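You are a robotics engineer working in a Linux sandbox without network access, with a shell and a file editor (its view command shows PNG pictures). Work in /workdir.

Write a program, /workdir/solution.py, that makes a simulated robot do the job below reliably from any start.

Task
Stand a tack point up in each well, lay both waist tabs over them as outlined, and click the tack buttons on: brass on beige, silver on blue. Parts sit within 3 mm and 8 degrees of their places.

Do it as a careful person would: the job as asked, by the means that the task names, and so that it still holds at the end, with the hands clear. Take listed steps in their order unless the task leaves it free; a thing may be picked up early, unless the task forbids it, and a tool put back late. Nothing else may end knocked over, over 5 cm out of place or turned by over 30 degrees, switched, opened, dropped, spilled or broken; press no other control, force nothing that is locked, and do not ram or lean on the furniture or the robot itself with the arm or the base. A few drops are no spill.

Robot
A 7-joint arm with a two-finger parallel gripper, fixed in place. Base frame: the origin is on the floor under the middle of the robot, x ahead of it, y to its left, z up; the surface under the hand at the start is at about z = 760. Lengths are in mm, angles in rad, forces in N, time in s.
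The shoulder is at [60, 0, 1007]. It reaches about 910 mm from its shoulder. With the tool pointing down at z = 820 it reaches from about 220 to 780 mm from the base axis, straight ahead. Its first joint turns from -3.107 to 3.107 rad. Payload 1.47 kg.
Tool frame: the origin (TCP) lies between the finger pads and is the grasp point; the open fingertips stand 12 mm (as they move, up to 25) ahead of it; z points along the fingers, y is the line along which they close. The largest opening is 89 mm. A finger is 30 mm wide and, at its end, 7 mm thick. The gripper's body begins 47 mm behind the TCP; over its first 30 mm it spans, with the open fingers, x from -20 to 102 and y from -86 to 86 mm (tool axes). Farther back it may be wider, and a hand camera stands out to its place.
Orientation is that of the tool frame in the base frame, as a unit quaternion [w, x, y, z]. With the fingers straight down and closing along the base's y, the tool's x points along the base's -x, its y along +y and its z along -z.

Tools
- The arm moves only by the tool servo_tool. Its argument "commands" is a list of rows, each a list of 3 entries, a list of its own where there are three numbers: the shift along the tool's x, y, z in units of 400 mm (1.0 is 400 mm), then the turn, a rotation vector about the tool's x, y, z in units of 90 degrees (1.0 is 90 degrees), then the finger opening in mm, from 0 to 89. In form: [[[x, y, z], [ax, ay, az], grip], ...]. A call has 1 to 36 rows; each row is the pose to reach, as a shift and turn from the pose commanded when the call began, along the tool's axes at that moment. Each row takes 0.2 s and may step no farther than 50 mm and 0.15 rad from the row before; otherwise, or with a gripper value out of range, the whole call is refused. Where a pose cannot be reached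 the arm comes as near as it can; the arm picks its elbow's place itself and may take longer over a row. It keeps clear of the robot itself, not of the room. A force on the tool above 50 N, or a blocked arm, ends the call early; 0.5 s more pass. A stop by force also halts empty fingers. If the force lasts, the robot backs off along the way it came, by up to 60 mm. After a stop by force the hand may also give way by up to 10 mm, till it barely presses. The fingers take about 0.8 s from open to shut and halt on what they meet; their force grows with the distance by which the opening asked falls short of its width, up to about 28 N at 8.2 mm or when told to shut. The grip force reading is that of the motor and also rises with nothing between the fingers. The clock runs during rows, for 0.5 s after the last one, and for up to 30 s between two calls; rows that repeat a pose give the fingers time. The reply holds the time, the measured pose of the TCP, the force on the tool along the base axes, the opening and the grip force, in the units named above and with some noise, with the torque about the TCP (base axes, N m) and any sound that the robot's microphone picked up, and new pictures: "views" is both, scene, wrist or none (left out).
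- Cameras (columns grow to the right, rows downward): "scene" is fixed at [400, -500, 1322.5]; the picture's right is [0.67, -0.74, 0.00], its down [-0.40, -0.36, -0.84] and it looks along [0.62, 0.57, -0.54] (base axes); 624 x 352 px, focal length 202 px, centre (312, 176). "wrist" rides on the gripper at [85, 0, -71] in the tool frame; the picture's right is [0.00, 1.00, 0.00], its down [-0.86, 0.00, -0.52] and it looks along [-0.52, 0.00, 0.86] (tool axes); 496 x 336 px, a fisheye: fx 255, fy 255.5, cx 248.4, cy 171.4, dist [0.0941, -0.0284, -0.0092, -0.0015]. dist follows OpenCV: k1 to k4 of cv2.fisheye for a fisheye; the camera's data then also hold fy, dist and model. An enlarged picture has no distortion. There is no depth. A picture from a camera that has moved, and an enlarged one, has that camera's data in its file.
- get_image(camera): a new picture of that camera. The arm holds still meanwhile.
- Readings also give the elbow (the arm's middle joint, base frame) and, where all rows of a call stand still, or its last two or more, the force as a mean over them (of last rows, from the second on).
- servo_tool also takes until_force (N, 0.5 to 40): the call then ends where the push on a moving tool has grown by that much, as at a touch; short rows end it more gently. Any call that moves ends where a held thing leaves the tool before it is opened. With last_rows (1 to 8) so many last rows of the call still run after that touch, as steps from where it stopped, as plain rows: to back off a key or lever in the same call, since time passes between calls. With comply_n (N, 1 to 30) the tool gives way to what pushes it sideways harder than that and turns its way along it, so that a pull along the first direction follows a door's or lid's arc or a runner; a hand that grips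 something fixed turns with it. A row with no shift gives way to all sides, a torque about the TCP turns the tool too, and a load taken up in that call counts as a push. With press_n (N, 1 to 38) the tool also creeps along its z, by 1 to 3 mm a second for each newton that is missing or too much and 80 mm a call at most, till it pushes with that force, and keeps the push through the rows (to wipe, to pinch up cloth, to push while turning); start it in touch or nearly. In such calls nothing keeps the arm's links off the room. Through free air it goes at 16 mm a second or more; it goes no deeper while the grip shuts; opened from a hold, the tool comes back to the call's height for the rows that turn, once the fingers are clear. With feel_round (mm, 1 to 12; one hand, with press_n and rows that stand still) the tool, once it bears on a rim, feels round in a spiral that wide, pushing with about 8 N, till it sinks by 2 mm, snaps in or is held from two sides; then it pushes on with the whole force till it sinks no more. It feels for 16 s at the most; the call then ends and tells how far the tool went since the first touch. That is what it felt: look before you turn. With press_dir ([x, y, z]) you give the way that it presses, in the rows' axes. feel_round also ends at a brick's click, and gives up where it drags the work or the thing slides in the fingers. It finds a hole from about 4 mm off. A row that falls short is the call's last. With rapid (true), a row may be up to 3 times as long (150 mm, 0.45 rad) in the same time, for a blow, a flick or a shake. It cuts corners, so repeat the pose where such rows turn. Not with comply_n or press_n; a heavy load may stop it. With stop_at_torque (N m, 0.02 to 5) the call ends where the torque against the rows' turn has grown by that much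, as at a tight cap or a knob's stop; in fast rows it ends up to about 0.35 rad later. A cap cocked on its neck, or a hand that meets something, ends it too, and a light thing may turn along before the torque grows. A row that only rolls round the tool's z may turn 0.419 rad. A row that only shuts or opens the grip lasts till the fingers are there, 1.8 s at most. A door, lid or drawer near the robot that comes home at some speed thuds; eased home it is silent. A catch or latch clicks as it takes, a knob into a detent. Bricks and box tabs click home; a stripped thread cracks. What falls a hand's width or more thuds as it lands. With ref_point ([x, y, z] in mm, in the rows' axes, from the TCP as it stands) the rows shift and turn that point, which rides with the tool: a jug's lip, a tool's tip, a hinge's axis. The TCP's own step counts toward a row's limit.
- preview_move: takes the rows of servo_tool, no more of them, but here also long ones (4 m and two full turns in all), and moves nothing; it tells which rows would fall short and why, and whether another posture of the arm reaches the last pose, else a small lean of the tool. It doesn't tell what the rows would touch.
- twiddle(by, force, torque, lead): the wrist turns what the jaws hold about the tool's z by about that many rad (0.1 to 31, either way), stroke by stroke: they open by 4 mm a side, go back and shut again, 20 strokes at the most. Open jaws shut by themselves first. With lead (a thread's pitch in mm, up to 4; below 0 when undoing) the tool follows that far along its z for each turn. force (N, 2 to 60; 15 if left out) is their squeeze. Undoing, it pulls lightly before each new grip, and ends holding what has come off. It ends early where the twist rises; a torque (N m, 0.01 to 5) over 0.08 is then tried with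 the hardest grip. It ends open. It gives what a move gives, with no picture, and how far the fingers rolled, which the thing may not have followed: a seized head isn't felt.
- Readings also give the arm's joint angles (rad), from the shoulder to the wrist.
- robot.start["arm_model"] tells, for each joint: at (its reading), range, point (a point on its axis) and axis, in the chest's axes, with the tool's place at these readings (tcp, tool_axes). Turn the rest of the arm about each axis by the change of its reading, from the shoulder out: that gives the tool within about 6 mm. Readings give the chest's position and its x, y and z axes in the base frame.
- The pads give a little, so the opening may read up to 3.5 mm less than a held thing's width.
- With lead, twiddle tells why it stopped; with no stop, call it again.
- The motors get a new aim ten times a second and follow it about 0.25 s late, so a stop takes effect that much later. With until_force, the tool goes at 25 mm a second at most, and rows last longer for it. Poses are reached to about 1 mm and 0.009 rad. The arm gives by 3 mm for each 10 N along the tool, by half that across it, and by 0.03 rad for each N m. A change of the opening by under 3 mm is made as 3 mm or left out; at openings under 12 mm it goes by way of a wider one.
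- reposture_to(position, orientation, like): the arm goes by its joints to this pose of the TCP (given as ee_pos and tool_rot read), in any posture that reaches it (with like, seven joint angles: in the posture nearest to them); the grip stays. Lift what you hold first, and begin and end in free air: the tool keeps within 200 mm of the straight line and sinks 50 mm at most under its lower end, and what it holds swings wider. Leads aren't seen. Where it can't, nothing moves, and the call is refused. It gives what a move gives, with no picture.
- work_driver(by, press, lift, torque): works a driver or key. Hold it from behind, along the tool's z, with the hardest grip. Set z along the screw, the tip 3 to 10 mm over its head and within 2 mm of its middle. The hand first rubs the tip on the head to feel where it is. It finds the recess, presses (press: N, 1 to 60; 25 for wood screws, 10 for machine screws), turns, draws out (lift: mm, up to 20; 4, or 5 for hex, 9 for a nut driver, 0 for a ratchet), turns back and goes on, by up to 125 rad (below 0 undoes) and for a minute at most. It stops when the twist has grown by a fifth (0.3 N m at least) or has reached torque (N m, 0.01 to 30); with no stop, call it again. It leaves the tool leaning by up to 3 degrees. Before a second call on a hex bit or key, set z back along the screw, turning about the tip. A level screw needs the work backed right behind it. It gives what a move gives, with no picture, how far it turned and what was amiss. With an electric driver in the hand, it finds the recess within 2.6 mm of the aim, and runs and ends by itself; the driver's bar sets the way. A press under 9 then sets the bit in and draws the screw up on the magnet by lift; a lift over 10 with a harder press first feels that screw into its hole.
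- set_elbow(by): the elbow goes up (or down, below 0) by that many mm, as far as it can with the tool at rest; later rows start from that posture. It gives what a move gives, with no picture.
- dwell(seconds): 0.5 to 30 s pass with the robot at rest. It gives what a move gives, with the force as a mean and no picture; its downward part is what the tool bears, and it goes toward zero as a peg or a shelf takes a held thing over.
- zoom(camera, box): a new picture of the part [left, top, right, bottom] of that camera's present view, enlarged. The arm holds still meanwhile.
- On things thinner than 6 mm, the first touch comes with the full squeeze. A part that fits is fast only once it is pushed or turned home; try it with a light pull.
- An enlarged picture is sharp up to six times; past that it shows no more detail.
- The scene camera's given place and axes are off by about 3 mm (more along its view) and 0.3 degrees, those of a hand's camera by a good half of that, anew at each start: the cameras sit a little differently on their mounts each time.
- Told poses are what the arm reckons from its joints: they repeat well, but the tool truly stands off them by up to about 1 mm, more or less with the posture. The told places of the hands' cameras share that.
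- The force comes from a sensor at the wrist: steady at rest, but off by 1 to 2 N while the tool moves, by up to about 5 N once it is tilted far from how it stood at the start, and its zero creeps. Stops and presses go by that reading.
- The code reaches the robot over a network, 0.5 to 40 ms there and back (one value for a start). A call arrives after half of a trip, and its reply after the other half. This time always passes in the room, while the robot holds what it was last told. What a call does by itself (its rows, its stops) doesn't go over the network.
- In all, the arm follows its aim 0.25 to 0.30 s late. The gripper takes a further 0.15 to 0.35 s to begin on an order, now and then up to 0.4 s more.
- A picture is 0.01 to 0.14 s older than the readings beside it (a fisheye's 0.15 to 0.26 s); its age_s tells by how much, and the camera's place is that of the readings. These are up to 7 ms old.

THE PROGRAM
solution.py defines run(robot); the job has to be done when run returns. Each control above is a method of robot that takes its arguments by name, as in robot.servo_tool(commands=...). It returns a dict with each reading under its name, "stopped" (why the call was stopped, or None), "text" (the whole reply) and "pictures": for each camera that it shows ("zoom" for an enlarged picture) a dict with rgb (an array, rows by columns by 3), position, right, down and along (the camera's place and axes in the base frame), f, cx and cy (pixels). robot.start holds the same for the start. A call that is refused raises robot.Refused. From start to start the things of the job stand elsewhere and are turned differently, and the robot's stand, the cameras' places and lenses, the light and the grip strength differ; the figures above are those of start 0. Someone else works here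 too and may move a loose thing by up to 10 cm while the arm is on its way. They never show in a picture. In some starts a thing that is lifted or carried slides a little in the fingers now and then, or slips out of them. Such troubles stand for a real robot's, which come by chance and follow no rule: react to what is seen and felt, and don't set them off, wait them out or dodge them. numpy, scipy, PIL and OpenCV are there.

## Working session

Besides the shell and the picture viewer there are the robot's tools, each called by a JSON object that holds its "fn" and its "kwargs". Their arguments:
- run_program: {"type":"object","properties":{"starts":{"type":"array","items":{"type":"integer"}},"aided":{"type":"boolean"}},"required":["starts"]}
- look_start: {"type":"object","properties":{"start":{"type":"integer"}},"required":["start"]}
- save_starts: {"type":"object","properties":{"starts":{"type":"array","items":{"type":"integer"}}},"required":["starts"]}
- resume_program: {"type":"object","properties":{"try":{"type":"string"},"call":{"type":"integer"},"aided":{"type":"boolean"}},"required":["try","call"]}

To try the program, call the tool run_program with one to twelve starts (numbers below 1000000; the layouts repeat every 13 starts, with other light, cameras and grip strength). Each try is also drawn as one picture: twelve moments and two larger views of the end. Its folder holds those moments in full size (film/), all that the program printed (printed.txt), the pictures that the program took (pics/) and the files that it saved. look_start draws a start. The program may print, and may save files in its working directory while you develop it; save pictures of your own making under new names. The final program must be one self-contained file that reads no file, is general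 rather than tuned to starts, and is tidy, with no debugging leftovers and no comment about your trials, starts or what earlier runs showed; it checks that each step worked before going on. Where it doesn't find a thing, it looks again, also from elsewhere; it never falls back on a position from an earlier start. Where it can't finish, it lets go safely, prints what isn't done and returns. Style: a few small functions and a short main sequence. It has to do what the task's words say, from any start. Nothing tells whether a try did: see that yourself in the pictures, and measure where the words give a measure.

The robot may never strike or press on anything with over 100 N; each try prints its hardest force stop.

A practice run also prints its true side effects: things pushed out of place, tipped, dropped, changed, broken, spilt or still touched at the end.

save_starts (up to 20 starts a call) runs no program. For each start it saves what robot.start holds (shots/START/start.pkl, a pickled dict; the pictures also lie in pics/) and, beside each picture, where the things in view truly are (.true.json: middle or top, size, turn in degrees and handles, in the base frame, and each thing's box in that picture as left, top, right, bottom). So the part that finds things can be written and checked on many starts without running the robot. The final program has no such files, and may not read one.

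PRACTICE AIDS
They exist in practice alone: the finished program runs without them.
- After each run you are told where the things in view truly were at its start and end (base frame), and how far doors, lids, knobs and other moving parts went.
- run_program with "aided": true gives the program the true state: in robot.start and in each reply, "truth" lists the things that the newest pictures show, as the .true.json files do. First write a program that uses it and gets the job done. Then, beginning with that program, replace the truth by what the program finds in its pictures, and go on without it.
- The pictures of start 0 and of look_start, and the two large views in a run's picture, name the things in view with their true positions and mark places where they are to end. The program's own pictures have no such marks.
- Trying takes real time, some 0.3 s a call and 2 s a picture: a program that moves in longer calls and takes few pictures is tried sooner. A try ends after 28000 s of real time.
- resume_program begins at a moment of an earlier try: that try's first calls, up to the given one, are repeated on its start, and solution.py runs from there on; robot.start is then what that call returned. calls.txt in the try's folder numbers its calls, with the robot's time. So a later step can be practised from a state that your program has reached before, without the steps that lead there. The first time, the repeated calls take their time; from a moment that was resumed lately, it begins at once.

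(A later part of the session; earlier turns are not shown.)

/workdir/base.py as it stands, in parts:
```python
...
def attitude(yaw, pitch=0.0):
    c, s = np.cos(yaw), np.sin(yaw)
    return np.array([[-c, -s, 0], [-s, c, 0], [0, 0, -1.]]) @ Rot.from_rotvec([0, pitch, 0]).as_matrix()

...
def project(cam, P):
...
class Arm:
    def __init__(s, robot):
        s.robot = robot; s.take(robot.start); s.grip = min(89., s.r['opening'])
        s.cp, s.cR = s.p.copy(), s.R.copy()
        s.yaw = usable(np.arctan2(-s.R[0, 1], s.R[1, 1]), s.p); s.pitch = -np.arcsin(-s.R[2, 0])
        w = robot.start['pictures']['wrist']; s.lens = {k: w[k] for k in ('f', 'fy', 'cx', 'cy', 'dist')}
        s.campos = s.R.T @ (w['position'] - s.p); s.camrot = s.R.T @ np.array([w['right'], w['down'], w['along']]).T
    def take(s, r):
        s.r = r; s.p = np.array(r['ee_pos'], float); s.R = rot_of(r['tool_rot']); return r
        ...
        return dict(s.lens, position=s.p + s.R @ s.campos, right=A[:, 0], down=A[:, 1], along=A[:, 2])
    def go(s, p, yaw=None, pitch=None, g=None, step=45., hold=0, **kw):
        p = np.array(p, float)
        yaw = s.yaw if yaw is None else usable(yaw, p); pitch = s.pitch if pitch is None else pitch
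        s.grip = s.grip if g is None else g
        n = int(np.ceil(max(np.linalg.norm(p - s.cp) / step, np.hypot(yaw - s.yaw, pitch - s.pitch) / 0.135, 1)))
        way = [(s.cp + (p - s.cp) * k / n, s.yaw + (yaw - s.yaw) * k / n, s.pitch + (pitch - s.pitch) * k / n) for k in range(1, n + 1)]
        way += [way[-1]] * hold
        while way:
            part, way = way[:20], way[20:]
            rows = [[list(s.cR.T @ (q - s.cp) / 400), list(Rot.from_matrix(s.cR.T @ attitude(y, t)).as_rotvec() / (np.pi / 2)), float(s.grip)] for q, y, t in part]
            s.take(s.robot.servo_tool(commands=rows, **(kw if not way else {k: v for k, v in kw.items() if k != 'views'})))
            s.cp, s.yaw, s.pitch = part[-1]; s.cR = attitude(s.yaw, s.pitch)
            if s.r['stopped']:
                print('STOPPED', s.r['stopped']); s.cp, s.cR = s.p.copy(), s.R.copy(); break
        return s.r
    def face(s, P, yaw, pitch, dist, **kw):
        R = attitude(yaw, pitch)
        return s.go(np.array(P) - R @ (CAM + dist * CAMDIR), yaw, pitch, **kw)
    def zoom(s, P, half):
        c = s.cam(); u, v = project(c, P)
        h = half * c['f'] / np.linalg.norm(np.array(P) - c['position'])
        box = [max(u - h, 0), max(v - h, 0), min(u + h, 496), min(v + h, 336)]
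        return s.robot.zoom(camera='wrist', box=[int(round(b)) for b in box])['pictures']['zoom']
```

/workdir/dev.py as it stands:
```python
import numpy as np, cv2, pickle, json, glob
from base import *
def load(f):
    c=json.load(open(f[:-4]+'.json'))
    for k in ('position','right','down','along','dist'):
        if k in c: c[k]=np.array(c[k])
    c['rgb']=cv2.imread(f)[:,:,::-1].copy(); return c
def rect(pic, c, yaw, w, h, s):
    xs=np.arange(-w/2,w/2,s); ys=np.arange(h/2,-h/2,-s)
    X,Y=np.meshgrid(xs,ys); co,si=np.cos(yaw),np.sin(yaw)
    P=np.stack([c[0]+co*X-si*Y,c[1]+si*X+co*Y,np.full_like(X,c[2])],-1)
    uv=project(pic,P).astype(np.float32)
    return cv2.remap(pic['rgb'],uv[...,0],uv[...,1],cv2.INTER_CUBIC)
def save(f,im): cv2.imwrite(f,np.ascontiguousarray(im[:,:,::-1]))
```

View /workdir/v/a.png

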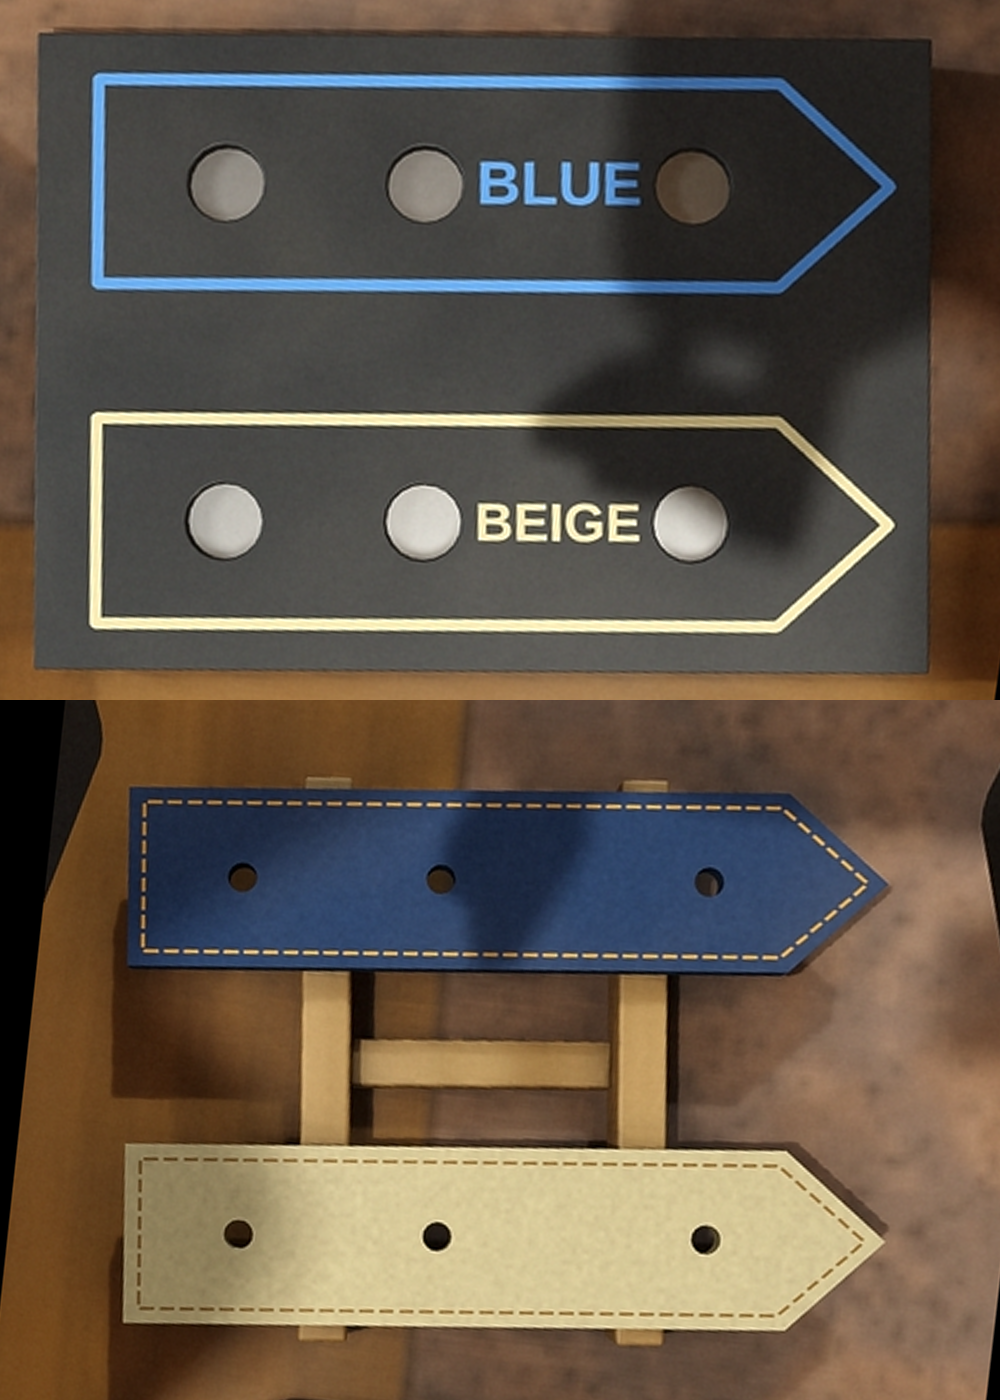

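```bash
cd /workdir; cat > ba.py <<'E'
from dev import *
from scipy.optimize import least_squares
from scipy.ndimage import map_coordinates, gaussian_filter1d
L=[l for l in pickle.load(open('runs/004_start0/log.pkl','rb')) if l[0]=='jig']
def outline(g):
    x0,x1,x2,hw,row=g
    P=[];N=[]
    for sgn in (-1,1):
        V=np.array([[x0,-hw],[x1,-hw],[x2,0],[x1,hw],[x0,hw],[x0,-hw]])+[0,sgn*row]
        for a,b,n in zip(V[:-1],V[1:],[30,8,8,30,10]):
            t=np.linspace(0.15,0.85,n)[:,None] if n<20 else np.linspace(0.05,0.95,n)[:,None]
            d=(b-a)/np.linalg.norm(b-a)
            P.append(a+t*(b-a)); N.append(np.tile([d[1],-d[0]],(n,1)))
    P=np.vstack(P);N=np.vstack(N)
    return np.c_[P,np.zeros(len(P))],np.c_[N,np.zeros(len(N))]
def cam(l,e,mode):
    p=l[1]; A=np.array([p['right'],p['down'],p['along']]).T; pos=p['position']
    if mode=='tcp':
        pos=l[2]+l[3]@np.array([85,0,-70.7])
    A2=A@Rot.from_rotvec(e[3:6]).as_matrix()
    return dict(p,position=pos+l[3]@e[:3],right=A2[:,0],down=A2[:,1],along=A2[:,2])
def world(x):
    P,N=outline(x[10:15]); R=Rot.from_rotvec([0,0,x[9]]).as_matrix()
    return P@R.T+x[6:9],N@R.T
for mode in ('cam','tcp'):
    x=np.array([0,0,0,0,0,0,365,531,773,np.radians(-45),-78,59,81,20.5,34.])
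    for reach in (5,3,2.5):
        obs=[]
        P,N=world(x)
        for l in L:
            c=cam(l,x,mode); s=np.arange(-reach-1.2,reach+1.201,0.05)
            uv=project(c,P[:,None]+s[None,:,None]*N[:,None])
            g=l[1]['rgb'].astype(float).sum(2)
            pr=map_coordinates(g,[uv[...,1],uv[...,0]],order=1,cval=np.nan)
            d=gaussian_filter1d(pr,5,axis=1,order=1)
            ok=np.isfinite(d).all(1); d=np.nan_to_num(d)
            i1=d.argmax(1); i2=d.argmin(1); w=s[i2]-s[i1]
            ok&=(w>1.6)&(w<3.4)
            off=(s[i1]+s[i2])/2
            m=project(c,P+off[:,None]*N); T=np.cross(N,[0,0,1]); t=project(c,P+off[:,None]*N+T)-m; t/=np.linalg.norm(t,axis=1)[:,None]
            obs.append((m[ok],np.c_[-t[:,1],t[:,0]][ok],ok,np.median(w[ok])))
        def res(x,split=False):
            P,N=world(x)
            r=[((project(cam(l,x,mode),P[ok])-m)*n).sum(1)*np.linalg.norm(l[1]['position']-x[6:9])/l[1]['f'] for l,(m,n,ok,w) in zip(L,obs)]
            return r if split else np.concatenate(r)
        x=least_squares(res,x,loss='soft_l1',f_scale=0.3,x_scale=[1,1,1,.01,.01,.01,1,1,1,.01,1,1,1,1,1]).x
    print(mode,np.round(x,4)); print([round(float(np.std(r)),2) for r in res(x,True)],[round(o[3],2) for o in obs])
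E
python3 ba.py
```

```text
cam [-2.042600e+00  5.033000e-01 -3.875800e+00  2.300000e-03 -5.000000e-04
  2.310000e-02  3.874424e+02  5.068013e+02  7.742152e+02 -8.158000e-01
 -1.111133e+02  2.537920e+01  4.767740e+01  2.054280e+01  3.402750e+01]
[0.55, 0.31, 0.47, 0.69, 0.63, 0.08, 0.74, 1.01, 1.13, 0.91] [np.float64(2.3), np.float64(2.35), np.float64(2.3), np.float64(2.35), np.float64(2.35), np.float64(2.3), np.float64(2.35), np.float64(2.3), np.float64(2.3), np.float64(2.3)]
tcp [-2.208200e+00  3.127000e-01 -3.025200e+00  1.400000e-03  1.000000e-04
  2.530000e-02  3.928406e+02  5.010314e+02  7.739532e+02 -8.179000e-01
 -1.182586e+02  1.806360e+01  4.029400e+01  2.049990e+01  3.396260e+01]
[0.54, 0.26, 0.33, 0.6, 0.59, 0.07, 0.77, 1.09, 1.03, 0.84] [np.float64(2.3), np.float64(2.35), np.float64(2.3), np.float64(2.3), np.float64(2.35), np.float64(2.3), np.float64(2.32), np.float64(2.3), np.float64(2.3), np.float64(2.3)]
```

```bash
cd /workdir; cat > ba.py <<'E'
from dev import *
np.set_printoptions(suppress=True,precision=3,linewidth=160)
from scipy.optimize import least_squares
from scipy.ndimage import map_coordinates, gaussian_filter1d
L=[l for l in pickle.load(open('runs/004_start0/log.pkl','rb')) if l[0]=='jig']
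def outline(g):
    x0,x1,x2,hw,row=g
    P=[];N=[]
    for sgn in (-1,1):
        V=np.array([[x0,-hw],[x1,-hw],[x2,0],[x1,hw],[x0,hw],[x0,-hw]])+[0,sgn*row]
        for a,b,n in zip(V[:-1],V[1:],[30,8,8,30,10]):
            t=np.linspace(0.15,0.85,n)[:,None] if n<20 else np.linspace(0.05,0.95,n)[:,None]
            d=(b-a)/np.linalg.norm(b-a)
            P.append(a+t*(b-a)); N.append(np.tile([d[1],-d[0]],(n,1)))
    P=np.vstack(P);N=np.vstack(N)
    return np.c_[P,np.zeros(len(P))],np.c_[N,np.zeros(len(N))]
def observe(c,P,N,reach):
    s=np.arange(-reach-1.2,reach+1.201,0.05)
    uv=project(c,P[:,None]+s[None,:,None]*N[:,None])
    g=c['rgb'].astype(float).sum(2)
    pr=map_coordinates(g,[uv[...,1],uv[...,0]],order=1,cval=np.nan)
    d=gaussian_filter1d(pr,5,axis=1,order=1)
    ok=np.isfinite(d).all(1); d=np.nan_to_num(d)
    i1=d.argmax(1); i2=d.argmin(1); w=s[i2]-s[i1]
    ok&=(w>1.6)&(w<3.4)
    off=(s[i1]+s[i2])/2
    m=project(c,P+off[:,None]*N); T=np.cross(N,[0,0,1]); t=project(c,P+off[:,None]*N+T)-m; t/=np.linalg.norm(t,axis=1)[:,None]
    return m[ok],np.c_[-t[:,1],t[:,0]][ok],ok
G=[-78,58.4,80.7,20.5,34.]
def world(x,g):
    P,N=outline(g); R=Rot.from_rotvec([x[3],x[4],0]).as_matrix()@Rot.from_rotvec([0,0,x[5]]).as_matrix()
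    return P@R.T+x[:3],N@R.T
obs=[];X=[]
for l in L:
    c=l[1]; x=np.array([365,531,773,0,0,np.radians(-45)])
    for reach in (8,5,3,2):
        m,n,ok=observe(c,*world(x,G),reach)
        f=lambda x:((project(c,world(x,G)[0][ok])-m)*n).sum(1)
        x=least_squares(f,x,loss='soft_l1',f_scale=0.5,x_scale=[1,1,1,.01,.01,.01]).x
    print(x[:3],np.degrees(x[3:]),ok.sum(),np.std(f(x)).round(2)); obs.append((m,n,ok)); X.append(x)
def f(z):
    g=np.r_[-78,z[:3],34]
    return np.concatenate([((project(l[1],world(z[3+6*i:9+6*i],g)[0][ok])-m)*n).sum(1) for i,(l,(m,n,ok)) in enumerate(zip(L,obs))])
z=least_squares(f,np.r_[G[1:4],np.concatenate(X)],loss='soft_l1',f_scale=0.5,x_scale='jac').x
print('geometry',z[:3],np.std(f(z))); G=np.r_[-78,z[:3],34]
def cam(l,e,mode):
    p=l[1]; A=np.array([p['right'],p['down'],p['along']]).T; pos=p['position']
    if mode=='tcp': pos=l[2]+l[3]@np.array([85,0,-70.7])
    A2=A@Rot.from_rotvec(e[3:6]).as_matrix()
    if mode=='base': A2=Rot.from_rotvec(e[3:6]).as_matrix()@A
    return dict(p,position=pos+l[3]@e[:3],right=A2[:,0],down=A2[:,1],along=A2[:,2])
for mode in ('cam','tcp'):
    def res(x,split=False):
        P,N=world(x[6:],G)
        r=[((project(cam(l,x,mode),P[ok])-m)*n).sum(1)*np.linalg.norm(l[1]['position']-x[6:9])/l[1]['f'] for l,(m,n,ok) in zip(L,obs)]
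        return r if split else np.concatenate(r)
    x=least_squares(res,np.r_[np.zeros(6),X[0]],x_scale='jac').x
    print(mode,x[:3],np.degrees(x[3:6]),x[6:9],np.degrees(x[9:])); print([round(float(np.sqrt(np.mean(r**2))),2) for r in res(x,True)])
E
python3 ba.py
```

```text
[362.504 528.87  769.904] [ -0.598   0.445 -45.4  ] 172 0.09
[362.807 532.539 772.612] [ -0.025   0.468 -45.309] 172 0.09
[362.324 532.111 771.053] [  0.025   0.324 -45.371] 172 0.07
[364.8   533.552 771.387] [  0.425   0.094 -45.775] 172 0.09
[365.602 531.998 771.807] [  0.083   0.007 -45.754] 172 0.11
[366.292 532.885 771.979] [  0.175   0.1   -45.432] 172 0.1
[365.613 532.547 773.023] [  0.391  -0.137 -45.554] 172 0.09
[367.668 530.445 771.61 ] [ -0.031  -0.252 -45.749] 172 0.08
[365.212 530.733 771.945] [ -0.074  -0.016 -45.27 ] 172 0.09
[364.29  528.334 770.683] [ -0.21    0.163 -45.726] 172 0.07
geometry [58.589 80.909 20.512] 0.07577381028562011
cam [-2.025 -0.368 -3.207] [0.098 0.181 1.41 ] [364.673 531.093 773.76 ] [ -0.137   0.154 -46.846]
[0.64, 0.36, 0.46, 0.71, 0.7, 0.32, 0.74, 1.01, 0.99, 0.95]
tcp [-2.031 -0.472 -3.153] [0.096 0.196 1.731] [365.274 530.693 773.707] [ -0.12    0.168 -47.155]
[0.59, 0.31, 0.44, 0.62, 0.66, 0.32, 0.74, 1.0, 0.91, 0.96]
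```

```bash
cd /workdir; python3 - <<'E'
s=open('base.py').read()
s=s.replace("""            if s.r['stopped']:
                print('STOPPED', s.r['stopped']); s.cp, s.cR = s.p.copy(), s.R.copy(); break
""","""            if s.r['stopped'] or np.linalg.norm(s.p - s.cp) > 4 or Rot.from_matrix(s.R.T @ s.cR).magnitude() > 0.025:
                print('OFF', s.r['stopped'], np.round(s.p - s.cp, 1), s.r['text']); s.cp, s.cR = s.p.copy(), s.R.copy()
                s.yaw += (np.arctan2(-s.R[0, 1], s.R[1, 1]) - s.yaw + np.pi) % (2 * np.pi) - np.pi; s.pitch = -np.arcsin(-s.R[2, 0]) * -1
                break
""")
s=s.replace("s.pitch = -np.arcsin(-s.R[2, 0])\n","s.pitch = np.arcsin(s.R[2, 0])\n").replace("s.pitch = -np.arcsin(-s.R[2, 0]) * -1","s.pitch = np.arcsin(s.R[2, 0])")
s=s.replace("hold=0, **kw","hold=3, **kw")
open('base.py','w').write(s)
E
cat > exp3.py <<'E'
def run(robot):
    a = Arm(robot); log = []
    T = {t['name']: t for t in robot.start['truth']}
    J = np.array(T['button jig']['centre']); J[2] = 773
    az = np.degrees(np.arctan2(J[1], J[0]))
    a.go([J[0] * 0.7, J[1] * 0.7, 1100])
    print(robot.preview_move(commands=[[[-1, 1, 0.5], [0, 0, 0], 89], [[0, 0, 0], [0, 0, -1], 89]]))
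    def snap(tag, P, half):
        pic = a.zoom(P, half); log.append((tag, pic, a.p.copy(), a.R.copy(), a.r['joint angles']))
        print(tag, np.round(a.p - a.cp, 2), np.round(Rot.from_matrix(a.R @ a.cR.T).as_rotvec(), 4), np.round(a.R.T @ (pic['position'] - a.p), 2), a.r['joint angles'])
    for psi, pitch, d in [(-30, 0, 200), (-60, 0, 280), (-90, 31, 220), (-90, 0, 200), (-135, 10, 200), (-180, 0, 200), (-180, 31, 200), (-180, 20, 320), (-225, 0, 200), (-270, 0, 220), (-270, 31, 200), (-320, 0, 200)]:
        a.face(J, np.radians(az + psi), np.radians(pitch), d)
        snap('jig', J, 105)
    for k in range(4):
        r = robot.dwell(seconds=0.5); print(r['ee_pos'], r['tool_rot'], r['force']); a.take(r); snap('rep', J, 105)
    for d in ([0.3, 0, 0], [0.3, 0, 0], [0, 0.5, 0], [0, 0, -0.5], [-1, 0, 0], [0, -0.2, 0], [0, 0, 0.3]):
        a.go(a.cp + d, hold=1); snap('small', J, 105)
    pickle.dump(log, open('log.pkl', 'wb'))
E
cat base.py exp3.py > solution.py
```

```text
(no output)
```

{"fn": "run_program", "kwargs": {"starts": [0,3], "aided": true}}

```text
start 0: the program ran to its end; ended at 41 s after 48 calls; force stops 0; side effects: none; picture: runs/005_start0/film.png
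truly, at the start (base frame, mm): button jig middle [365.0, 531.0, 766.0], turned -45.0 degrees; beige waist tab middle [260.0, 611.0, 774.0], turned 50.0 degrees; copper tack middle [438.0, 318.0, 773.0], turned -125.0 degrees; copper tack middle [312.0, 360.0, 767.0], turned -88.0 degrees; copper tack middle [568.0, 301.0, 767.0], turned -33.0 degrees; blue waist tab middle [205.0, 658.0, 774.0], turned 50.0 degrees; copper tack middle [489.0, 235.0, 767.0], turned -47.0 degrees; copper tack middle [243.0, 519.0, 767.0], turned -32.0 degrees; copper tack middle [531.0, 550.0, 767.0], turned -83.0 degrees; brass tack button middle [360.0, 355.0, 765.0], turned -33.0 degrees; brass tack button middle [525.0, 266.0, 765.0], turned 95.0 degrees; brass tack button middle [397.0, 288.0, 765.0], turned 72.0 degrees; silver tack button middle [276.0, 403.0, 765.0], turned -72.0 degrees; silver tack button middle [185.0, 508.0, 765.0], turned 15.0 degrees; silver tack button middle [339.0, 422.0, 765.0], turned 0.0 degrees; green button board middle [485.0, 365.0, 763.0], turned -45.0 degrees
truly, at the end (base frame, mm): button jig middle [365.0, 531.0, 766.0], turned -45.0 degrees; beige waist tab middle [260.0, 611.0, 774.0], turned 50.0 degrees; copper tack middle [438.0, 318.0, 773.0], turned -125.0 degrees; copper tack middle [312.0, 360.0, 767.0], turned -88.0 degrees; blue waist tab middle [205.0, 658.0, 774.0], turned 50.0 degrees; copper tack middle [243.0, 519.0, 767.0], turned -32.0 degrees; copper tack middle [531.0, 550.0, 767.0], turned -83.0 degrees; brass tack button middle [360.0, 355.0, 765.0], turned -33.0 degrees; silver tack button middle [276.0, 403.0, 765.0], turned -72.0 degrees; silver tack button middle [185.0, 508.0, 765.0], turned 15.0 degrees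; silver tack button middle [339.0, 422.0, 765.0], turned 0.0 degrees; denim patch middle [421.0, 658.0, 763.0], its own corners [[368.0, 643.0, 761.0], [432.0, 615.0, 761.0], [471.0, 672.0, 761.0], [409.0, 701.0, 761.0]], 100% lying open; tab rest middle [230.0, 632.0, 766.0], turned -40.0 degrees; green button board middle [485.0, 365.0, 763.0], turned -45.0 degrees; twill facing strip middle [527.0, 636.0, 763.0], its own corners [[428.0, 594.0, 761.0], [466.0, 552.0, 761.0], [621.0, 681.0, 766.0], [583.0, 723.0, 761.0]], 100% lying open; pencil middle [615.0, 474.0, 764.0], turned -51.0 degrees
0.  ] [-0.0008 -0.0027  0.0007] [ 84.96  -0.34 -70.53] [1.178, 0.641, -0.178, 1.424, 0.117, 1.086, 0.012]
jig [ 0.44 -0.1  -0.6 ] [-0.     -0.001  -0.0016] [ 84.95  -0.88 -70.85] [1.312, 0.265, -0.25, 2.272, 0.014, 0.073, 0.106]
jig [ 0.56 -0.24 -0.1 ] [ 0.0018  0.0026 -0.0026] [ 84.82  -0.79 -70.54] [1.253, 0.25, -0.218, 1.784, 0.042, 0.764, 0.059]
jig [ 0.51 -0.99 -0.3 ] [ 0.0002 -0.002   0.003 ] [ 84.71  -0.54 -70.63] [1.272, 0.634, -0.33, 1.463, 0.218, 1.08, 0.712]
jig [ 0.73 -0.5   0.  ] [ 0.0032 -0.0031 -0.0008] [ 84.41   0.   -70.54] [1.389, 0.597, -0.506, 1.518, 0.311, 1.103, 1.419]
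jig [ 0.8  -0.54  0.1 ] [ 0.0019 -0.0023  0.0002] [ 8.482e+01  5.000e-02 -7.103e+01] [1.719, 0.824, -0.651, 1.358, -0.068, 1.213, 1.841]
jig [ 1.12 -0.49 -0.6 ] [-0.003   0.0027 -0.0012] [ 85.     0.94 -70.77] [1.536, 0.613, -0.644, 1.599, 0.407, 1.072, 2.258]
[367.9, 512.1, 872.4] [0.002, 0.74, -0.673, 0.0] [-0.2, 0.0, -0.1]
rep [ 1.12 -0.39 -0.6 ] [-0.003   0.0027 -0.0012] [ 85.1    0.95 -70.77] [1.536, 0.614, -0.644, 1.597, 0.405, 1.072, 2.258]
[367.9, 512.1, 872.4] [0.002, 0.74, -0.673, 0.0] [-0.2, 0.0, 0.0]
rep [ 1.12 -0.39 -0.6 ] [-0.003   0.0027 -0.0012] [ 85.     0.94 -70.77] [1.536, 0.613, -0.644, 1.597, 0.405, 1.072, 2.258]
[367.9, 512.1, 872.4] [0.002, 0.74, -0.673, 0.0] [-0.1, 0.0, -0.1]
rep [ 1.12 -0.39 -0.6 ] [-0.003   0.0027 -0.0012] [ 85.1    0.95 -70.77] [1.536, 0.613, -0.644, 1.597, 0.405, 1.072, 2.258]
[367.9, 512.1, 872.4] [0.002, 0.74, -0.673, 0.0] [-0.1, 0.0, 0.0]
rep [ 1.12 -0.39 -0.6 ] [-0.003   0.0027 -0.0012] [ 85.     0.94 -70.77] [1.536, 0.613, -0.644, 1.597, 0.405, 1.072, 2.258]
small [ 0.72 -0.39 -0.6 ] [-0.003   0.0027 -0.0012] [ 85.01   0.84 -70.77] [1.536, 0.613, -0.644, 1.597, 0.405, 1.072, 2.258]
small [ 0.42 -0.39 -0.6 ] [-0.003   0.0027 -0.0012] [ 85.01   0.84 -70.77] [1.536, 0.613, -0.644, 1.597, 0.405, 1.072, 2.258]
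small [ 1.12 -0.59 -0.3 ] [-0.003   0.0027 -0.0012] [ 84.85   0.42 -70.67] [1.534, 0.616, -0.644, 1.592, 0.407, 1.073, 2.257]
small [ 1.12 -0.59  0.3 ] [-0.003   0.0027 -0.0012] [ 84.85   0.42 -70.67] [1.534, 0.616, -0.644, 1.593, 0.407, 1.073, 2.257]
small [ 0.72 -0.29  0.1 ] [-0.003   0.0027 -0.0012] [ 84.94   0.53 -70.57] [1.538, 0.614, -0.644, 1.597, 0.405, 1.072, 2.26]
small [ 0.72 -0.09  0.1 ] [-0.003   0.0027 -0.0012] [ 84.94   0.53 -70.47] [1.538, 0.614, -0.644, 1.597, 0.405, 1.072, 2.26]
small [ 0.72 -0.09 -0.2 ] [-0.003   0.0027 -0.0012] [ 84.94   0.53 -70.57] [1.538, 0.614, -0.644, 1.597, 0.405, 1.072, 2.26]

start 3: the program ran to its end; ended at 41 s after 48 calls; force stops 0; side effects: none; picture: runs/005_start3/film.png
truly, at the start (base frame, mm): button jig middle [407.0, 403.0, 766.0], turned -50.0 degrees; beige waist tab middle [292.0, 479.0, 774.0], turned 46.0 degrees; copper tack middle [571.0, 164.0, 767.0], turned -116.0 degrees; copper tack middle [529.0, 341.0, 773.0], turned -11.0 degrees; blue waist tab middle [239.0, 528.0, 774.0], turned 46.0 degrees; copper tack middle [329.0, 287.0, 767.0], turned -29.0 degrees; brass tack button middle [572.0, 381.0, 765.0], turned -117.0 degrees; brass tack button middle [619.0, 329.0, 765.0], turned -166.0 degrees; brass tack button middle [380.0, 242.0, 765.0], turned -111.0 degrees; silver tack button middle [620.0, 221.0, 765.0], turned 126.0 degrees; silver tack button middle [412.0, 172.0, 765.0], turned -134.0 degrees; silver tack button middle [533.0, 419.0, 765.0], turned 124.0 degrees; green button board middle [520.0, 259.0, 763.0], turned -45.0 degrees; tab rest middle [263.0, 501.0, 766.0], turned -44.0 degrees; denim patch middle [456.0, 552.0, 763.0], its own corners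 [[404.0, 537.0, 761.0], [467.0, 508.0, 761.0], [507.0, 566.0, 761.0], [445.0, 594.0, 761.0]], 100% lying open; twill facing strip middle [562.0, 529.0, 763.0], its own corners [[464.0, 488.0, 761.0], [502.0, 446.0, 761.0], [656.0, 574.0, 766.0], [619.0, 616.0, 761.0]], 100% lying open
truly, at the end (base frame, mm): button jig middle [407.0, 403.0, 766.0], turned -50.0 degrees; beige waist tab middle [292.0, 479.0, 774.0], turned 46.0 degrees; copper tack middle [683.0, 299.0, 764.0], turned -15.0 degrees; copper tack middle [571.0, 164.0, 767.0], turned -116.0 degrees; copper tack middle [529.0, 341.0, 773.0], turned -11.0 degrees; blue waist tab middle [239.0, 528.0, 774.0], turned 46.0 degrees; copper tack middle [670.0, 286.0, 767.0], turned -35.0 degrees; copper tack middle [329.0, 287.0, 767.0], turned -29.0 degrees; copper tack middle [657.0, 342.0, 770.0], turned -170.0 degrees; brass tack button middle [572.0, 381.0, 765.0], turned -117.0 degrees; brass tack button middle [619.0, 329.0, 765.0], turned -166.0 degrees; brass tack button middle [380.0, 242.0, 765.0], turned -111.0 degrees; silver tack button middle [620.0, 221.0, 765.0], turned 126.0 degrees; silver tack button middle [412.0, 172.0, 765.0], turned -134.0 degrees; silver tack button middle [533.0, 419.0, 765.0], turned 124.0 degrees; green button board middle [520.0, 259.0, 763.0], turned -45.0 degrees
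22  0.01  0.3 ] [-0.0008  0.0018  0.001 ] [ 86.28  -0.26 -70.76] [1.129, 0.38, -0.305, 1.841, 0.14, 0.942, -0.019]
jig [-0.03 -0.28 -0.3 ] [ 0.0008 -0.0021  0.0034] [ 85.88  -0.38 -70.57] [1.276, 0.047, -0.463, 2.559, -0.377, -0.003, 0.414]
jig [-0.39  0.26  0.2 ] [-0.0018 -0.0015  0.0001] [ 8.574e+01  2.000e-02 -7.043e+01] [1.248, -0.019, -0.377, 2.11, -0.063, 0.702, 0.131]
jig [ 0.5  -0.31  0.8 ] [-0.002  -0.002  -0.0011] [ 85.44  -0.87 -70.53] [1.223, 0.375, -0.433, 1.871, 0.188, 0.935, 0.712]
jig [-0.08  0.08  0.  ] [0.0026 0.0011 0.0018] [ 84.67  -0.91 -71.02] [1.307, 0.321, -0.548, 1.915, 0.204, 0.958, 1.452]
jig [0.32 0.03 0.7 ] [-0.0014  0.0023 -0.0003] [ 84.92  -0.84 -71.04] [1.67, 0.546, -0.653, 1.775, -0.222, 1.089, 1.974]
jig [0.31 0.12 0.6 ] [-0.0028  0.0001 -0.0026] [ 84.44  -0.38 -70.66] [1.48, 0.335, -0.691, 1.984, 0.264, 0.916, 2.318]
[405.5, 384.6, 873.6] [-0.001, -0.673, 0.74, -0.001] [0.0, 0.0, -0.3]
rep [0.21 0.12 0.6 ] [-0.0028  0.0001 -0.0026] [ 84.34  -0.37 -70.66] [1.48, 0.335, -0.691, 1.984, 0.264, 0.916, 2.318]
[405.6, 384.6, 873.6] [-0.001, -0.673, 0.74, -0.001] [0.0, 0.0, -0.1]
rep [0.31 0.12 0.6 ] [-0.0028  0.0001 -0.0026] [ 84.35  -0.27 -70.66] [1.48, 0.335, -0.691, 1.984, 0.264, 0.916, 2.318]
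[405.5, 384.6, 873.6] [-0.001, -0.673, 0.74, -0.001] [-0.1, -0.1, -0.3]
rep [0.21 0.12 0.6 ] [-0.0028  0.0001 -0.0026] [ 84.34  -0.37 -70.66] [1.48, 0.335, -0.691, 1.984, 0.264, 0.916, 2.318]
[405.5, 384.6, 873.6] [-0.001, -0.673, 0.74, -0.001] [0.0, 0.1, 0.0]
rep [0.21 0.12 0.6 ] [-0.0028  0.0001 -0.0026] [ 84.34  -0.37 -70.66] [1.48, 0.335, -0.691, 1.984, 0.264, 0.916, 2.318]
small [-0.09  0.12  0.6 ] [-0.0028  0.0001 -0.0026] [ 84.34  -0.37 -70.66] [1.48, 0.335, -0.691, 1.984, 0.264, 0.916, 2.318]
small [0.61 0.02 0.4 ] [-0.0028  0.0001 -0.0026] [ 84.03  -0.54 -70.76] [1.478, 0.337, -0.691, 1.981, 0.265, 0.916, 2.316]
small [ 0.51 -0.48  0.4 ] [-0.0028  0.0001 -0.0026] [ 84.03  -0.54 -70.76] [1.478, 0.337, -0.691, 1.981, 0.265, 0.916, 2.316]
small [ 0.51 -0.48  0.9 ] [-0.0028  0.0001 -0.0026] [ 84.03  -0.54 -70.76] [1.478, 0.337, -0.691, 1.981, 0.265, 0.916, 2.316]
small [ 0.61 -0.48 -0.2 ] [-0.0028  0.0001 -0.0026] [ 84.15  -0.25 -70.96] [1.48, 0.337, -0.689, 1.984, 0.265, 0.913, 2.318]
small [ 0.61 -0.38 -0.2 ] [-0.0028  0.0001 -0.0026] [ 84.15  -0.25 -70.96] [1.48, 0.337, -0.689, 1.984, 0.265, 0.913, 2.318]
small [ 0.41 -0.28  0.6 ] [-0.0028  0.0001 -0.0026] [ 84.22  -0.56 -70.76] [1.48, 0.335, -0.691, 1.984, 0.264, 0.916, 2.318]
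```

```bash
cd /workdir; ls runs; R=$(ls -d runs/* | tail -2 | head -1); cat $R/printed.txt | cut -c1-900
```

```text
002_start1
003_start0
004_start0
005_start0
005_start3
{'stopped': None, 'text': 'would fall short: row 1, 2 (row 1: the arm is stretched; short by 320.0 mm and 0.0 rad; another posture of the arm reaches the last pose)', 'would fall short': 'row 1, 2 (row 1: the arm is stretched; short by 320.0 mm and 0.0 rad; another posture of the arm reaches the last pose)', 'truth': [{'name': 'button jig', 'centre': [365.0, 531.0, 766.0], 'size': [180.0, 128.0, 13.0], 'yaw': -45.0, 'tilt': 0, 'foot_top_z': [760.0, 773.0]}, {'name': 'beige waist tab', 'centre': [260.0, 611.0, 774.0], 'size': [153.0, 36.0, 4.0], 'yaw': 50.0, 'tilt': 0, 'foot_top_z': [772.0, 776.0]}, {'name': 'copper tack', 'centre': [438.0, 318.0, 773.0], 'size': [14.0, 14.0, 15.0], 'yaw': -125.0, 'tilt': 0, 'foot_top_z': [766.0, 781.0]}, {'name': 'copper tack', 'centre': [312.0, 360.0, 767.0], 'size': [14.0, 14.0, 15.0], 'yaw': -88.0, 'tilt': 0, 'foot_top_z': [760.0, 775.0]}, {'name': 'c
jig [ 0.29 -0.59 -0.7 ] [-0.0015 -0.0024 -0.0016] [ 85.75   0.64 -70.83] [0.817, 0.534, 0.309, 1.616, -0.185, 1.019, -2.403]
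jig [ 0.15 -0.31 -0.4 ] [ 0.0019 -0.0021  0.0026] [ 85.63   0.43 -70.96] [0.925, 0.433, 0.269, 1.559, -0.122, 1.164, -1.847]
jig [ 0.56 -0.5  -0.09] [ 0.0007 -0.0005 -0.0028] [ 8.585e+01  6.000e-02 -7.045e+01] [0.611, 0.625, 0.265, 1.485, 0.417, 1.159, -1.894]
jig [ 1.43 -0.04  0.2 ] [ 0.0031  0.0032 -0.0008] [ 85.8   -0.29 -70.42] [0.997, 0.576, 0.103, 1.522, -0.061, 1.045, -1.424]
jig [ 0.77 -0.74  0.29] [-0.0009 -0.0017 -0.0028] [ 85.43  -0.68 -70.93] [1.025, 0.475, -0.01, 1.71, 0.162, 0.831, -0.84]
jig [-0.04 -0.33  0.  ] [-0.0008 -0.0027  0.0007] [ 84.96  -0.34 -70.53] [1.178, 0.641, -0.178, 1.424, 0.117, 1.086, 0.012]
jig [ 0.44 -0.1  -0.6 ] [-0.     -0.001  -0.0016] [ 84.95  -0.88 -70.85] [1.312, 0.265, -0.25, 2.272, 0.014, 0.073, 0.106]
jig [ 0.56 -0.24 -0.1 ] [ 0.0018  0.0026 -0.0026] [ 84.82  -0.79 -70.54] [1.253, 0.25, -0.218, 1.784, 0.042, 0.764, 0.059]
jig [ 0.51 -0.99 -0.3 ] [ 0.0002 -0.002   0.003 ] [ 84.71  -0.54 -70.63] [1.272, 0.634, -0.33, 1.463, 0.218, 1.08, 0.712]
jig [ 0.73 -0.5   0.  ] [ 0.0032 -0.0031 -0.0008] [ 84.41   0.   -70.54] [1.389, 0.597, -0.506, 1.518, 0.311, 1.103, 1.419]
jig [ 0.8  -0.54  0.1 ] [ 0.0019 -0.0023  0.0002] [ 8.482e+01  5.000e-02 -7.103e+01] [1.719, 0.824, -0.651, 1.358, -0.068, 1.213, 1.841]
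jig [ 1.12 -0.49 -0.6 ] [-0.003   0.0027 -0.0012] [ 85.     0.94 -70.77] [1.536, 0.613, -0.644, 1.599, 0.407, 1.072, 2.258]
[367.9, 512.1, 872.4] [0.002, 0.74, -0.673, 0.0] [-0.2, 0.0, -0.1]
rep [ 1.12 -0.39 -0.6 ] [-0.003   0.0027 -0.0012] [ 85.1    0.95 -70.77] [1.536, 0.614, -0.644, 1.597, 0.405, 1.072, 2.258]
[367.9, 512.1, 872.4] [0.002, 0.74, -0.673, 0.0] [-0.2, 0.0, 0.0]
rep [ 1.12 -0.39 -0.6 ] [-0.003   0.0027 -0.0012] [ 85.     0.94 -70.77] [1.536, 0.613, -0.644, 1.597, 0.405, 1.072, 2.258]
[367.9, 512.1, 872.4] [0.002, 0.74, -0.673, 0.0] [-0.1, 0.0, -0.1]
rep [ 1.12 -0.39 -0.6 ] [-0.003   0.0027 -0.0012] [ 85.1    0.95 -70.77] [1.536, 0.613, -0.644, 1.597, 0.405, 1.072, 2.258]
[367.9, 512.1, 872.4] [0.002, 0.74, -0.673, 0.0] [-0.1, 0.0, 0.0]
rep [ 1.12 -0.39 -0.6 ] [-0.003   0.0027 -0.0012] [ 85.     0.94 -70.77] [1.536, 0.613, -0.644, 1.597, 0.405, 1.072, 2.258]
small [ 0.72 -0.39 -0.6 ] [-0.003   0.0027 -0.0012] [ 85.01   0.84 -70.77] [1.536, 0.613, -0.644, 1.597, 0.405, 1.072, 2.258]
small [ 0.42 -0.39 -0.6 ] [-0.003   0.0027 -0.0012] [ 85.01   0.84 -70.77] [1.536, 0.613, -0.644, 1.597, 0.405, 1.072, 2.258]
small [ 1.12 -0.59 -0.3 ] [-0.003   0.0027 -0.0012] [ 84.85   0.42 -70.67] [1.534, 0.616, -0.644, 1.592, 0.407, 1.073, 2.257]
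small [ 1.12 -0.59  0.3 ] [-0.003   0.0027 -0.0012] [ 84.85   0.42 -70.67] [1.534, 0.616, -0.644, 1.593, 0.407, 1.073, 2.257]
small [ 0.72 -0.29  0.1 ] [-0.003   0.0027 -0.0012] [ 84.94   0.53 -70.57] [1.538, 0.614, -0.644, 1.597, 0.405, 1.072, 2.26]
small [ 0.72 -0.09  0.1 ] [-0.003   0.0027 -0.0012] [ 84.94   0.53 -70.47] [1.538, 0.614, -0.644, 1.597, 0.405, 1.072, 2.26]
small [ 0.72 -0.09 -0.2 ] [-0.003   0.0027 -0.0012] [ 84.94   0.53 -70.57] [1.538, 0.614, -0.644, 1.597, 0.405, 1.072, 2.26]
```

```bash
cd /workdir
sed -i 's#runs/004_start0/log.pkl#'"'+sys.argv[1]+'"'#; s/^from dev import \*/from dev import *\nimport sys/' ba.py
python3 - <<'E'
s=open('/workdir/ba.py').read()
s=s.replace("if l[0]=='jig']","]\nJ0=[float(v) for v in sys.argv[2:5]]")
s=s.replace("x=np.array([365,531,773,0,0,np.radians(-45)])","x=np.array([J0[0],J0[1],773,0,0,np.radians(J0[2])])")
s=s.replace("    print(x[:3],np.degrees(x[3:]),ok.sum(),np.std(f(x)).round(2)); obs","    obs")
s+='''
    for l,(m,n,ok) in zip(L,obs):
        c=cam(l,x,mode)
        y=least_squares(lambda y:((project(c,world(y,G)[0][ok])-m)*n).sum(1),x[6:],x_scale='jac').x
        print('   ',l[0],np.round(y[:3]-x[6:9],2),np.round(np.degrees(y[3:]-x[9:]),2))
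'''
open('/workdir/ba.py','w').write(s)
E
python3 ba.py runs/005_start0/log.pkl 365 531 -45;  python3 ba.py runs/005_start3/log.pkl 407 403 -50 | grep -v '^    '
```

```text
geometry [58.58  80.881 20.515] 0.07354766428621778
cam [-0.358  0.197 -1.164] [-0.247  0.103  0.066] [364.675 531.011 772.815] [  0.02   -0.012 -45.502]
[0.14, 0.33, 0.14, 0.1, 0.1, 0.13, 0.18, 0.21, 0.11, 0.08, 0.13, 0.11, 0.18, 0.13, 0.18, 0.12, 0.11, 0.12, 0.21, 0.16, 0.12, 0.11, 0.11]
    jig [-0.12  0.01  0.38] [-0.   -0.   -0.02]
    jig [ 0.14 -0.04  0.67] [-0.03 -0.02 -0.  ]
    jig [-0.14 -0.01  0.1 ] [-0.18  0.06  0.05]
    jig [ 0.03 -0.11 -0.14] [-0.07  0.06 -0.01]
    jig [0.08 0.1  0.09] [-0.08 -0.    0.03]
    jig [-0.01 -0.21 -0.05] [ 0.05 -0.06 -0.01]
    jig [-0.2  -0.01 -0.03] [-0.08  0.17  0.03]
    jig [-0.15  0.25 -0.57] [-0.04  0.05  0.01]
    jig [ 0.01  0.12 -0.04] [ 0.02  0.   -0.03]
    jig [-0.08  0.12 -0.03] [-0.02  0.03 -0.03]
    jig [0.   0.16 0.04] [0.04 0.08 0.04]
    jig [-0.13 -0.02 -0.03] [-0.06  0.01  0.01]
    rep [-0.16 -0.11 -0.04] [-0.05  0.   -0.  ]
    rep [-0.15 -0.02 -0.06] [-0.05  0.   -0.  ]
    rep [-0.14 -0.11 -0.05] [-0.05  0.   -0.  ]
    rep [-0.13 -0.02 -0.06] [-0.05  0.   -0.  ]
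    small [-0.13 -0.01 -0.04] [-0.05  0.   -0.  ]
    small [-0.12 -0.03 -0.05] [-0.05  0.01 -0.  ]
    small [ 0.22 -0.07  0.35] [-0.05 -0.01 -0.01]
    small [ 0.23 -0.16  0.29] [-0.05 -0.   -0.02]
    small [ 0.19  0.01 -0.14] [-0.02  0.01 -0.01]
    small [ 0.15  0.05 -0.17] [-0.01  0.01 -0.  ]
    small [ 0.14  0.06 -0.09] [ 0.  0. -0.]
tcp [ 0.218 -0.102 -1.137] [-0.35   0.195 -0.083] [365.347 530.749 773.07 ] [  0.017  -0.015 -45.341]
[0.09, 0.13, 0.26, 0.08, 0.33, 0.13, 0.08, 0.11, 0.05, 0.17, 0.2, 0.09, 0.08, 0.08, 0.09, 0.09, 0.05, 0.06, 0.1, 0.15, 0.05, 0.05, 0.05]
    jig [-0.09 -0.08  0.15] [ 0.05 -0.09 -0.  ]
    jig [-0.06 -0.09  0.39] [-0.04 -0.12  0.01]
    jig [-0.2  -0.18 -0.1 ] [-0.17 -0.07  0.04]
    jig [-0.02  0.1   0.04] [-0.13 -0.03  0.01]
    jig [ 0.13  0.34 -0.26] [-0.18 -0.05  0.04]
    jig [-0.21  0.1   0.03] [-0.04  0.    0.01]
    jig [ 0.02 -0.04 -0.12] [-0.21  0.16  0.02]
    jig [ 0.06  0.02 -0.33] [-0.15  0.06  0.01]
    jig [-0.01 -0.06 -0.07] [ 0.    0.11 -0.02]
    jig [-0.1  -0.13  0.06] [ 0.04  0.12 -0.01]
    jig [-0.27  0.18 -0.13] [0.02 0.22 0.03]
    jig [ 0.13  0.06 -0.19] [0.04 0.02 0.03]
    rep [ 0.11  0.07 -0.21] [0.06 0.02 0.01]
    rep [ 0.12  0.07 -0.23] [0.06 0.02 0.01]
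    rep [ 0.12  0.07 -0.21] [0.06 0.02 0.01]
    rep [ 0.14  0.06 -0.22] [0.06 0.02 0.01]
    small [ 0.03  0.07 -0.21] [0.06 0.02 0.01]
    small [ 0.04  0.06 -0.22] [0.06 0.02 0.01]
    small [-0.01 -0.18  0.29] [0.06 0.01 0.  ]
    small [-0.01 -0.28  0.22] [ 0.06  0.01 -0.01]
    small [ 0.06 -0.01 -0.1 ] [0.09 0.02 0.01]
    small [ 0.02  0.04 -0.04] [0.1  0.02 0.01]
    small [ 0.01  0.05 -0.05] [0.11 0.02 0.01]
geometry [58.557 80.872 20.515] 0.06842765943672875
cam [-1.06   0.239  1.133] [-0.004  0.071 -0.124] [407.663 404.179 773.6  ] [ -0.041   0.051 -49.521]
[0.24, 0.08, 0.19, 0.55, 0.19, 0.19, 0.08, 0.14, 0.15, 0.17, 0.08, 0.06, 0.07, 0.06, 0.08, 0.07, 0.07, 0.22, 0.11, 0.11, 0.09, 0.14, 0.16]
tcp [-0.816  0.117  0.929] [-0.055  0.107 -0.17 ] [407.164 403.369 773.846] [ -0.014   0.047 -49.467]
[0.14, 0.06, 0.07, 0.44, 0.16, 0.36, 0.08, 0.08, 0.12, 0.21, 0.1, 0.18, 0.07, 0.14, 0.07, 0.08, 0.07, 0.04, 0.14, 0.13, 0.17, 0.2, 0.24]
```

```bash
cd /workdir
cat >> base.py <<'E'

def stretch(p, R):
    d = p - 247 * R[:, 2] - np.array([60, 0, 1007.]); along = d @ R[:, 2]
    return np.hypot(along, np.sqrt(d @ d - along**2) - 76)
E
cat > exp4.py <<'E'
def run(robot):
    a = Arm(robot); log = []; things = {}
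    def note(r):
        for t in r['truth']: things[(t['name'], tuple(t['centre']))] = t
    note(robot.start)
    def snap(tag, P, half, extra=None):
        c = a.cam(); u, v = project(c, P)
        h = max(half * c['f'] / np.linalg.norm(np.array(P) - c['position']), 41)
        r = robot.zoom(camera='wrist', box=[int(round(b)) for b in (max(u - h, 0), max(v - h, 0), min(u + h, 496), min(v + h, 336))]); note(r)
        log.append(dict(tag=tag, pic=r['pictures']['zoom'], p=a.p.copy(), R=a.R.copy(), q=a.r['joint angles'], P=np.array(P), extra=extra))
    T = {t['name']: t for t in robot.start['truth']}
    J = np.array(T['button jig']['centre']); J[2] = 773; jy = np.radians(T['button jig']['yaw'])
    az = np.arctan2(J[1], J[0])
    a.go([a.p[0], a.p[1], 1130])
    a.face(J, az - np.pi, np.radians(31), 460, views='wrist'); note(a.r)
    log.append(dict(tag='wide', pic=a.r['pictures']['wrist'], p=a.p.copy(), R=a.R.copy()))
    for psi, pitch, d in [(-180, 25, 330), (-60, 0, 220), (-180, 0, 200), (-300, 0, 220)]:
        a.face(J, az + np.radians(psi), np.radians(pitch), d); snap('jig', J, 115)
    a.face(J, az - np.pi, np.radians(31), 460)
    e1 = np.array([np.cos(jy), np.sin(jy), 0]); e2 = np.array([-np.sin(jy), np.cos(jy), 0])
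    for j in (-1, 0, 1):
        for i in (-2, -1, 0, 1, 2)[::1 if j else -1]:
            P = J + 190 * i * e1 + 190 * j * e2; P[2] = 765
            if not 330 < np.hypot(*P[:2]) < 880: continue
            a.face(P, np.arctan2(P[1], P[0]) - np.pi, np.radians(31), 465); snap('tile', P, 125)
    a.face(J, az - np.pi, np.radians(31), 460)
    parts = sorted([t for t in things.values() if 'tack' in t['name']], key=lambda t: np.arctan2(t['centre'][1] - J[1], t['centre'][0] - J[0]))
    for t in parts:
        P = np.array(t['centre']); pz = np.arctan2(P[1], P[0]); out = np.arctan2(P[1] - J[1], P[0] - J[0])
        a.face(P, pz - np.pi, np.radians(31), 340, g=32); snap('top', P, 50, t)
        a.face(P, out, np.radians(0), 340); snap('side', P, 50, t)
        G = P + [0, 0, 75]
        if stretch(G, attitude(out)) < 635:
            up = a.cp.copy()
            a.go(G); snap('near', P, 25, t); a.go(up, hold=0)
    for t in things.values():
        if 'waist' in t['name']:
            P = np.array(t['centre']); a.face(P, np.arctan2(P[1], P[0]) - np.pi, np.radians(31), 340); snap('tab', P, 100, t)
    for l in log:
        l['pic']['rgb'] = None
    pickle.dump((log, list(things.values())), open('log.pkl', 'wb'))
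E
sed -i "s/print('OFF', s.r\['stopped'\], np.round(s.p - s.cp, 1), s.r\['text'\])/print('OFF', s.r['stopped'], np.round(s.p - s.cp, 1), np.round(p), round(yaw, 2), round(pitch, 2), s.r['joint angles'])/" base.py
cat base.py exp4.py > solution.py; df -h . | tail -1
```

```text
/dev/vda        252G  1.5G   80G   2% /
```

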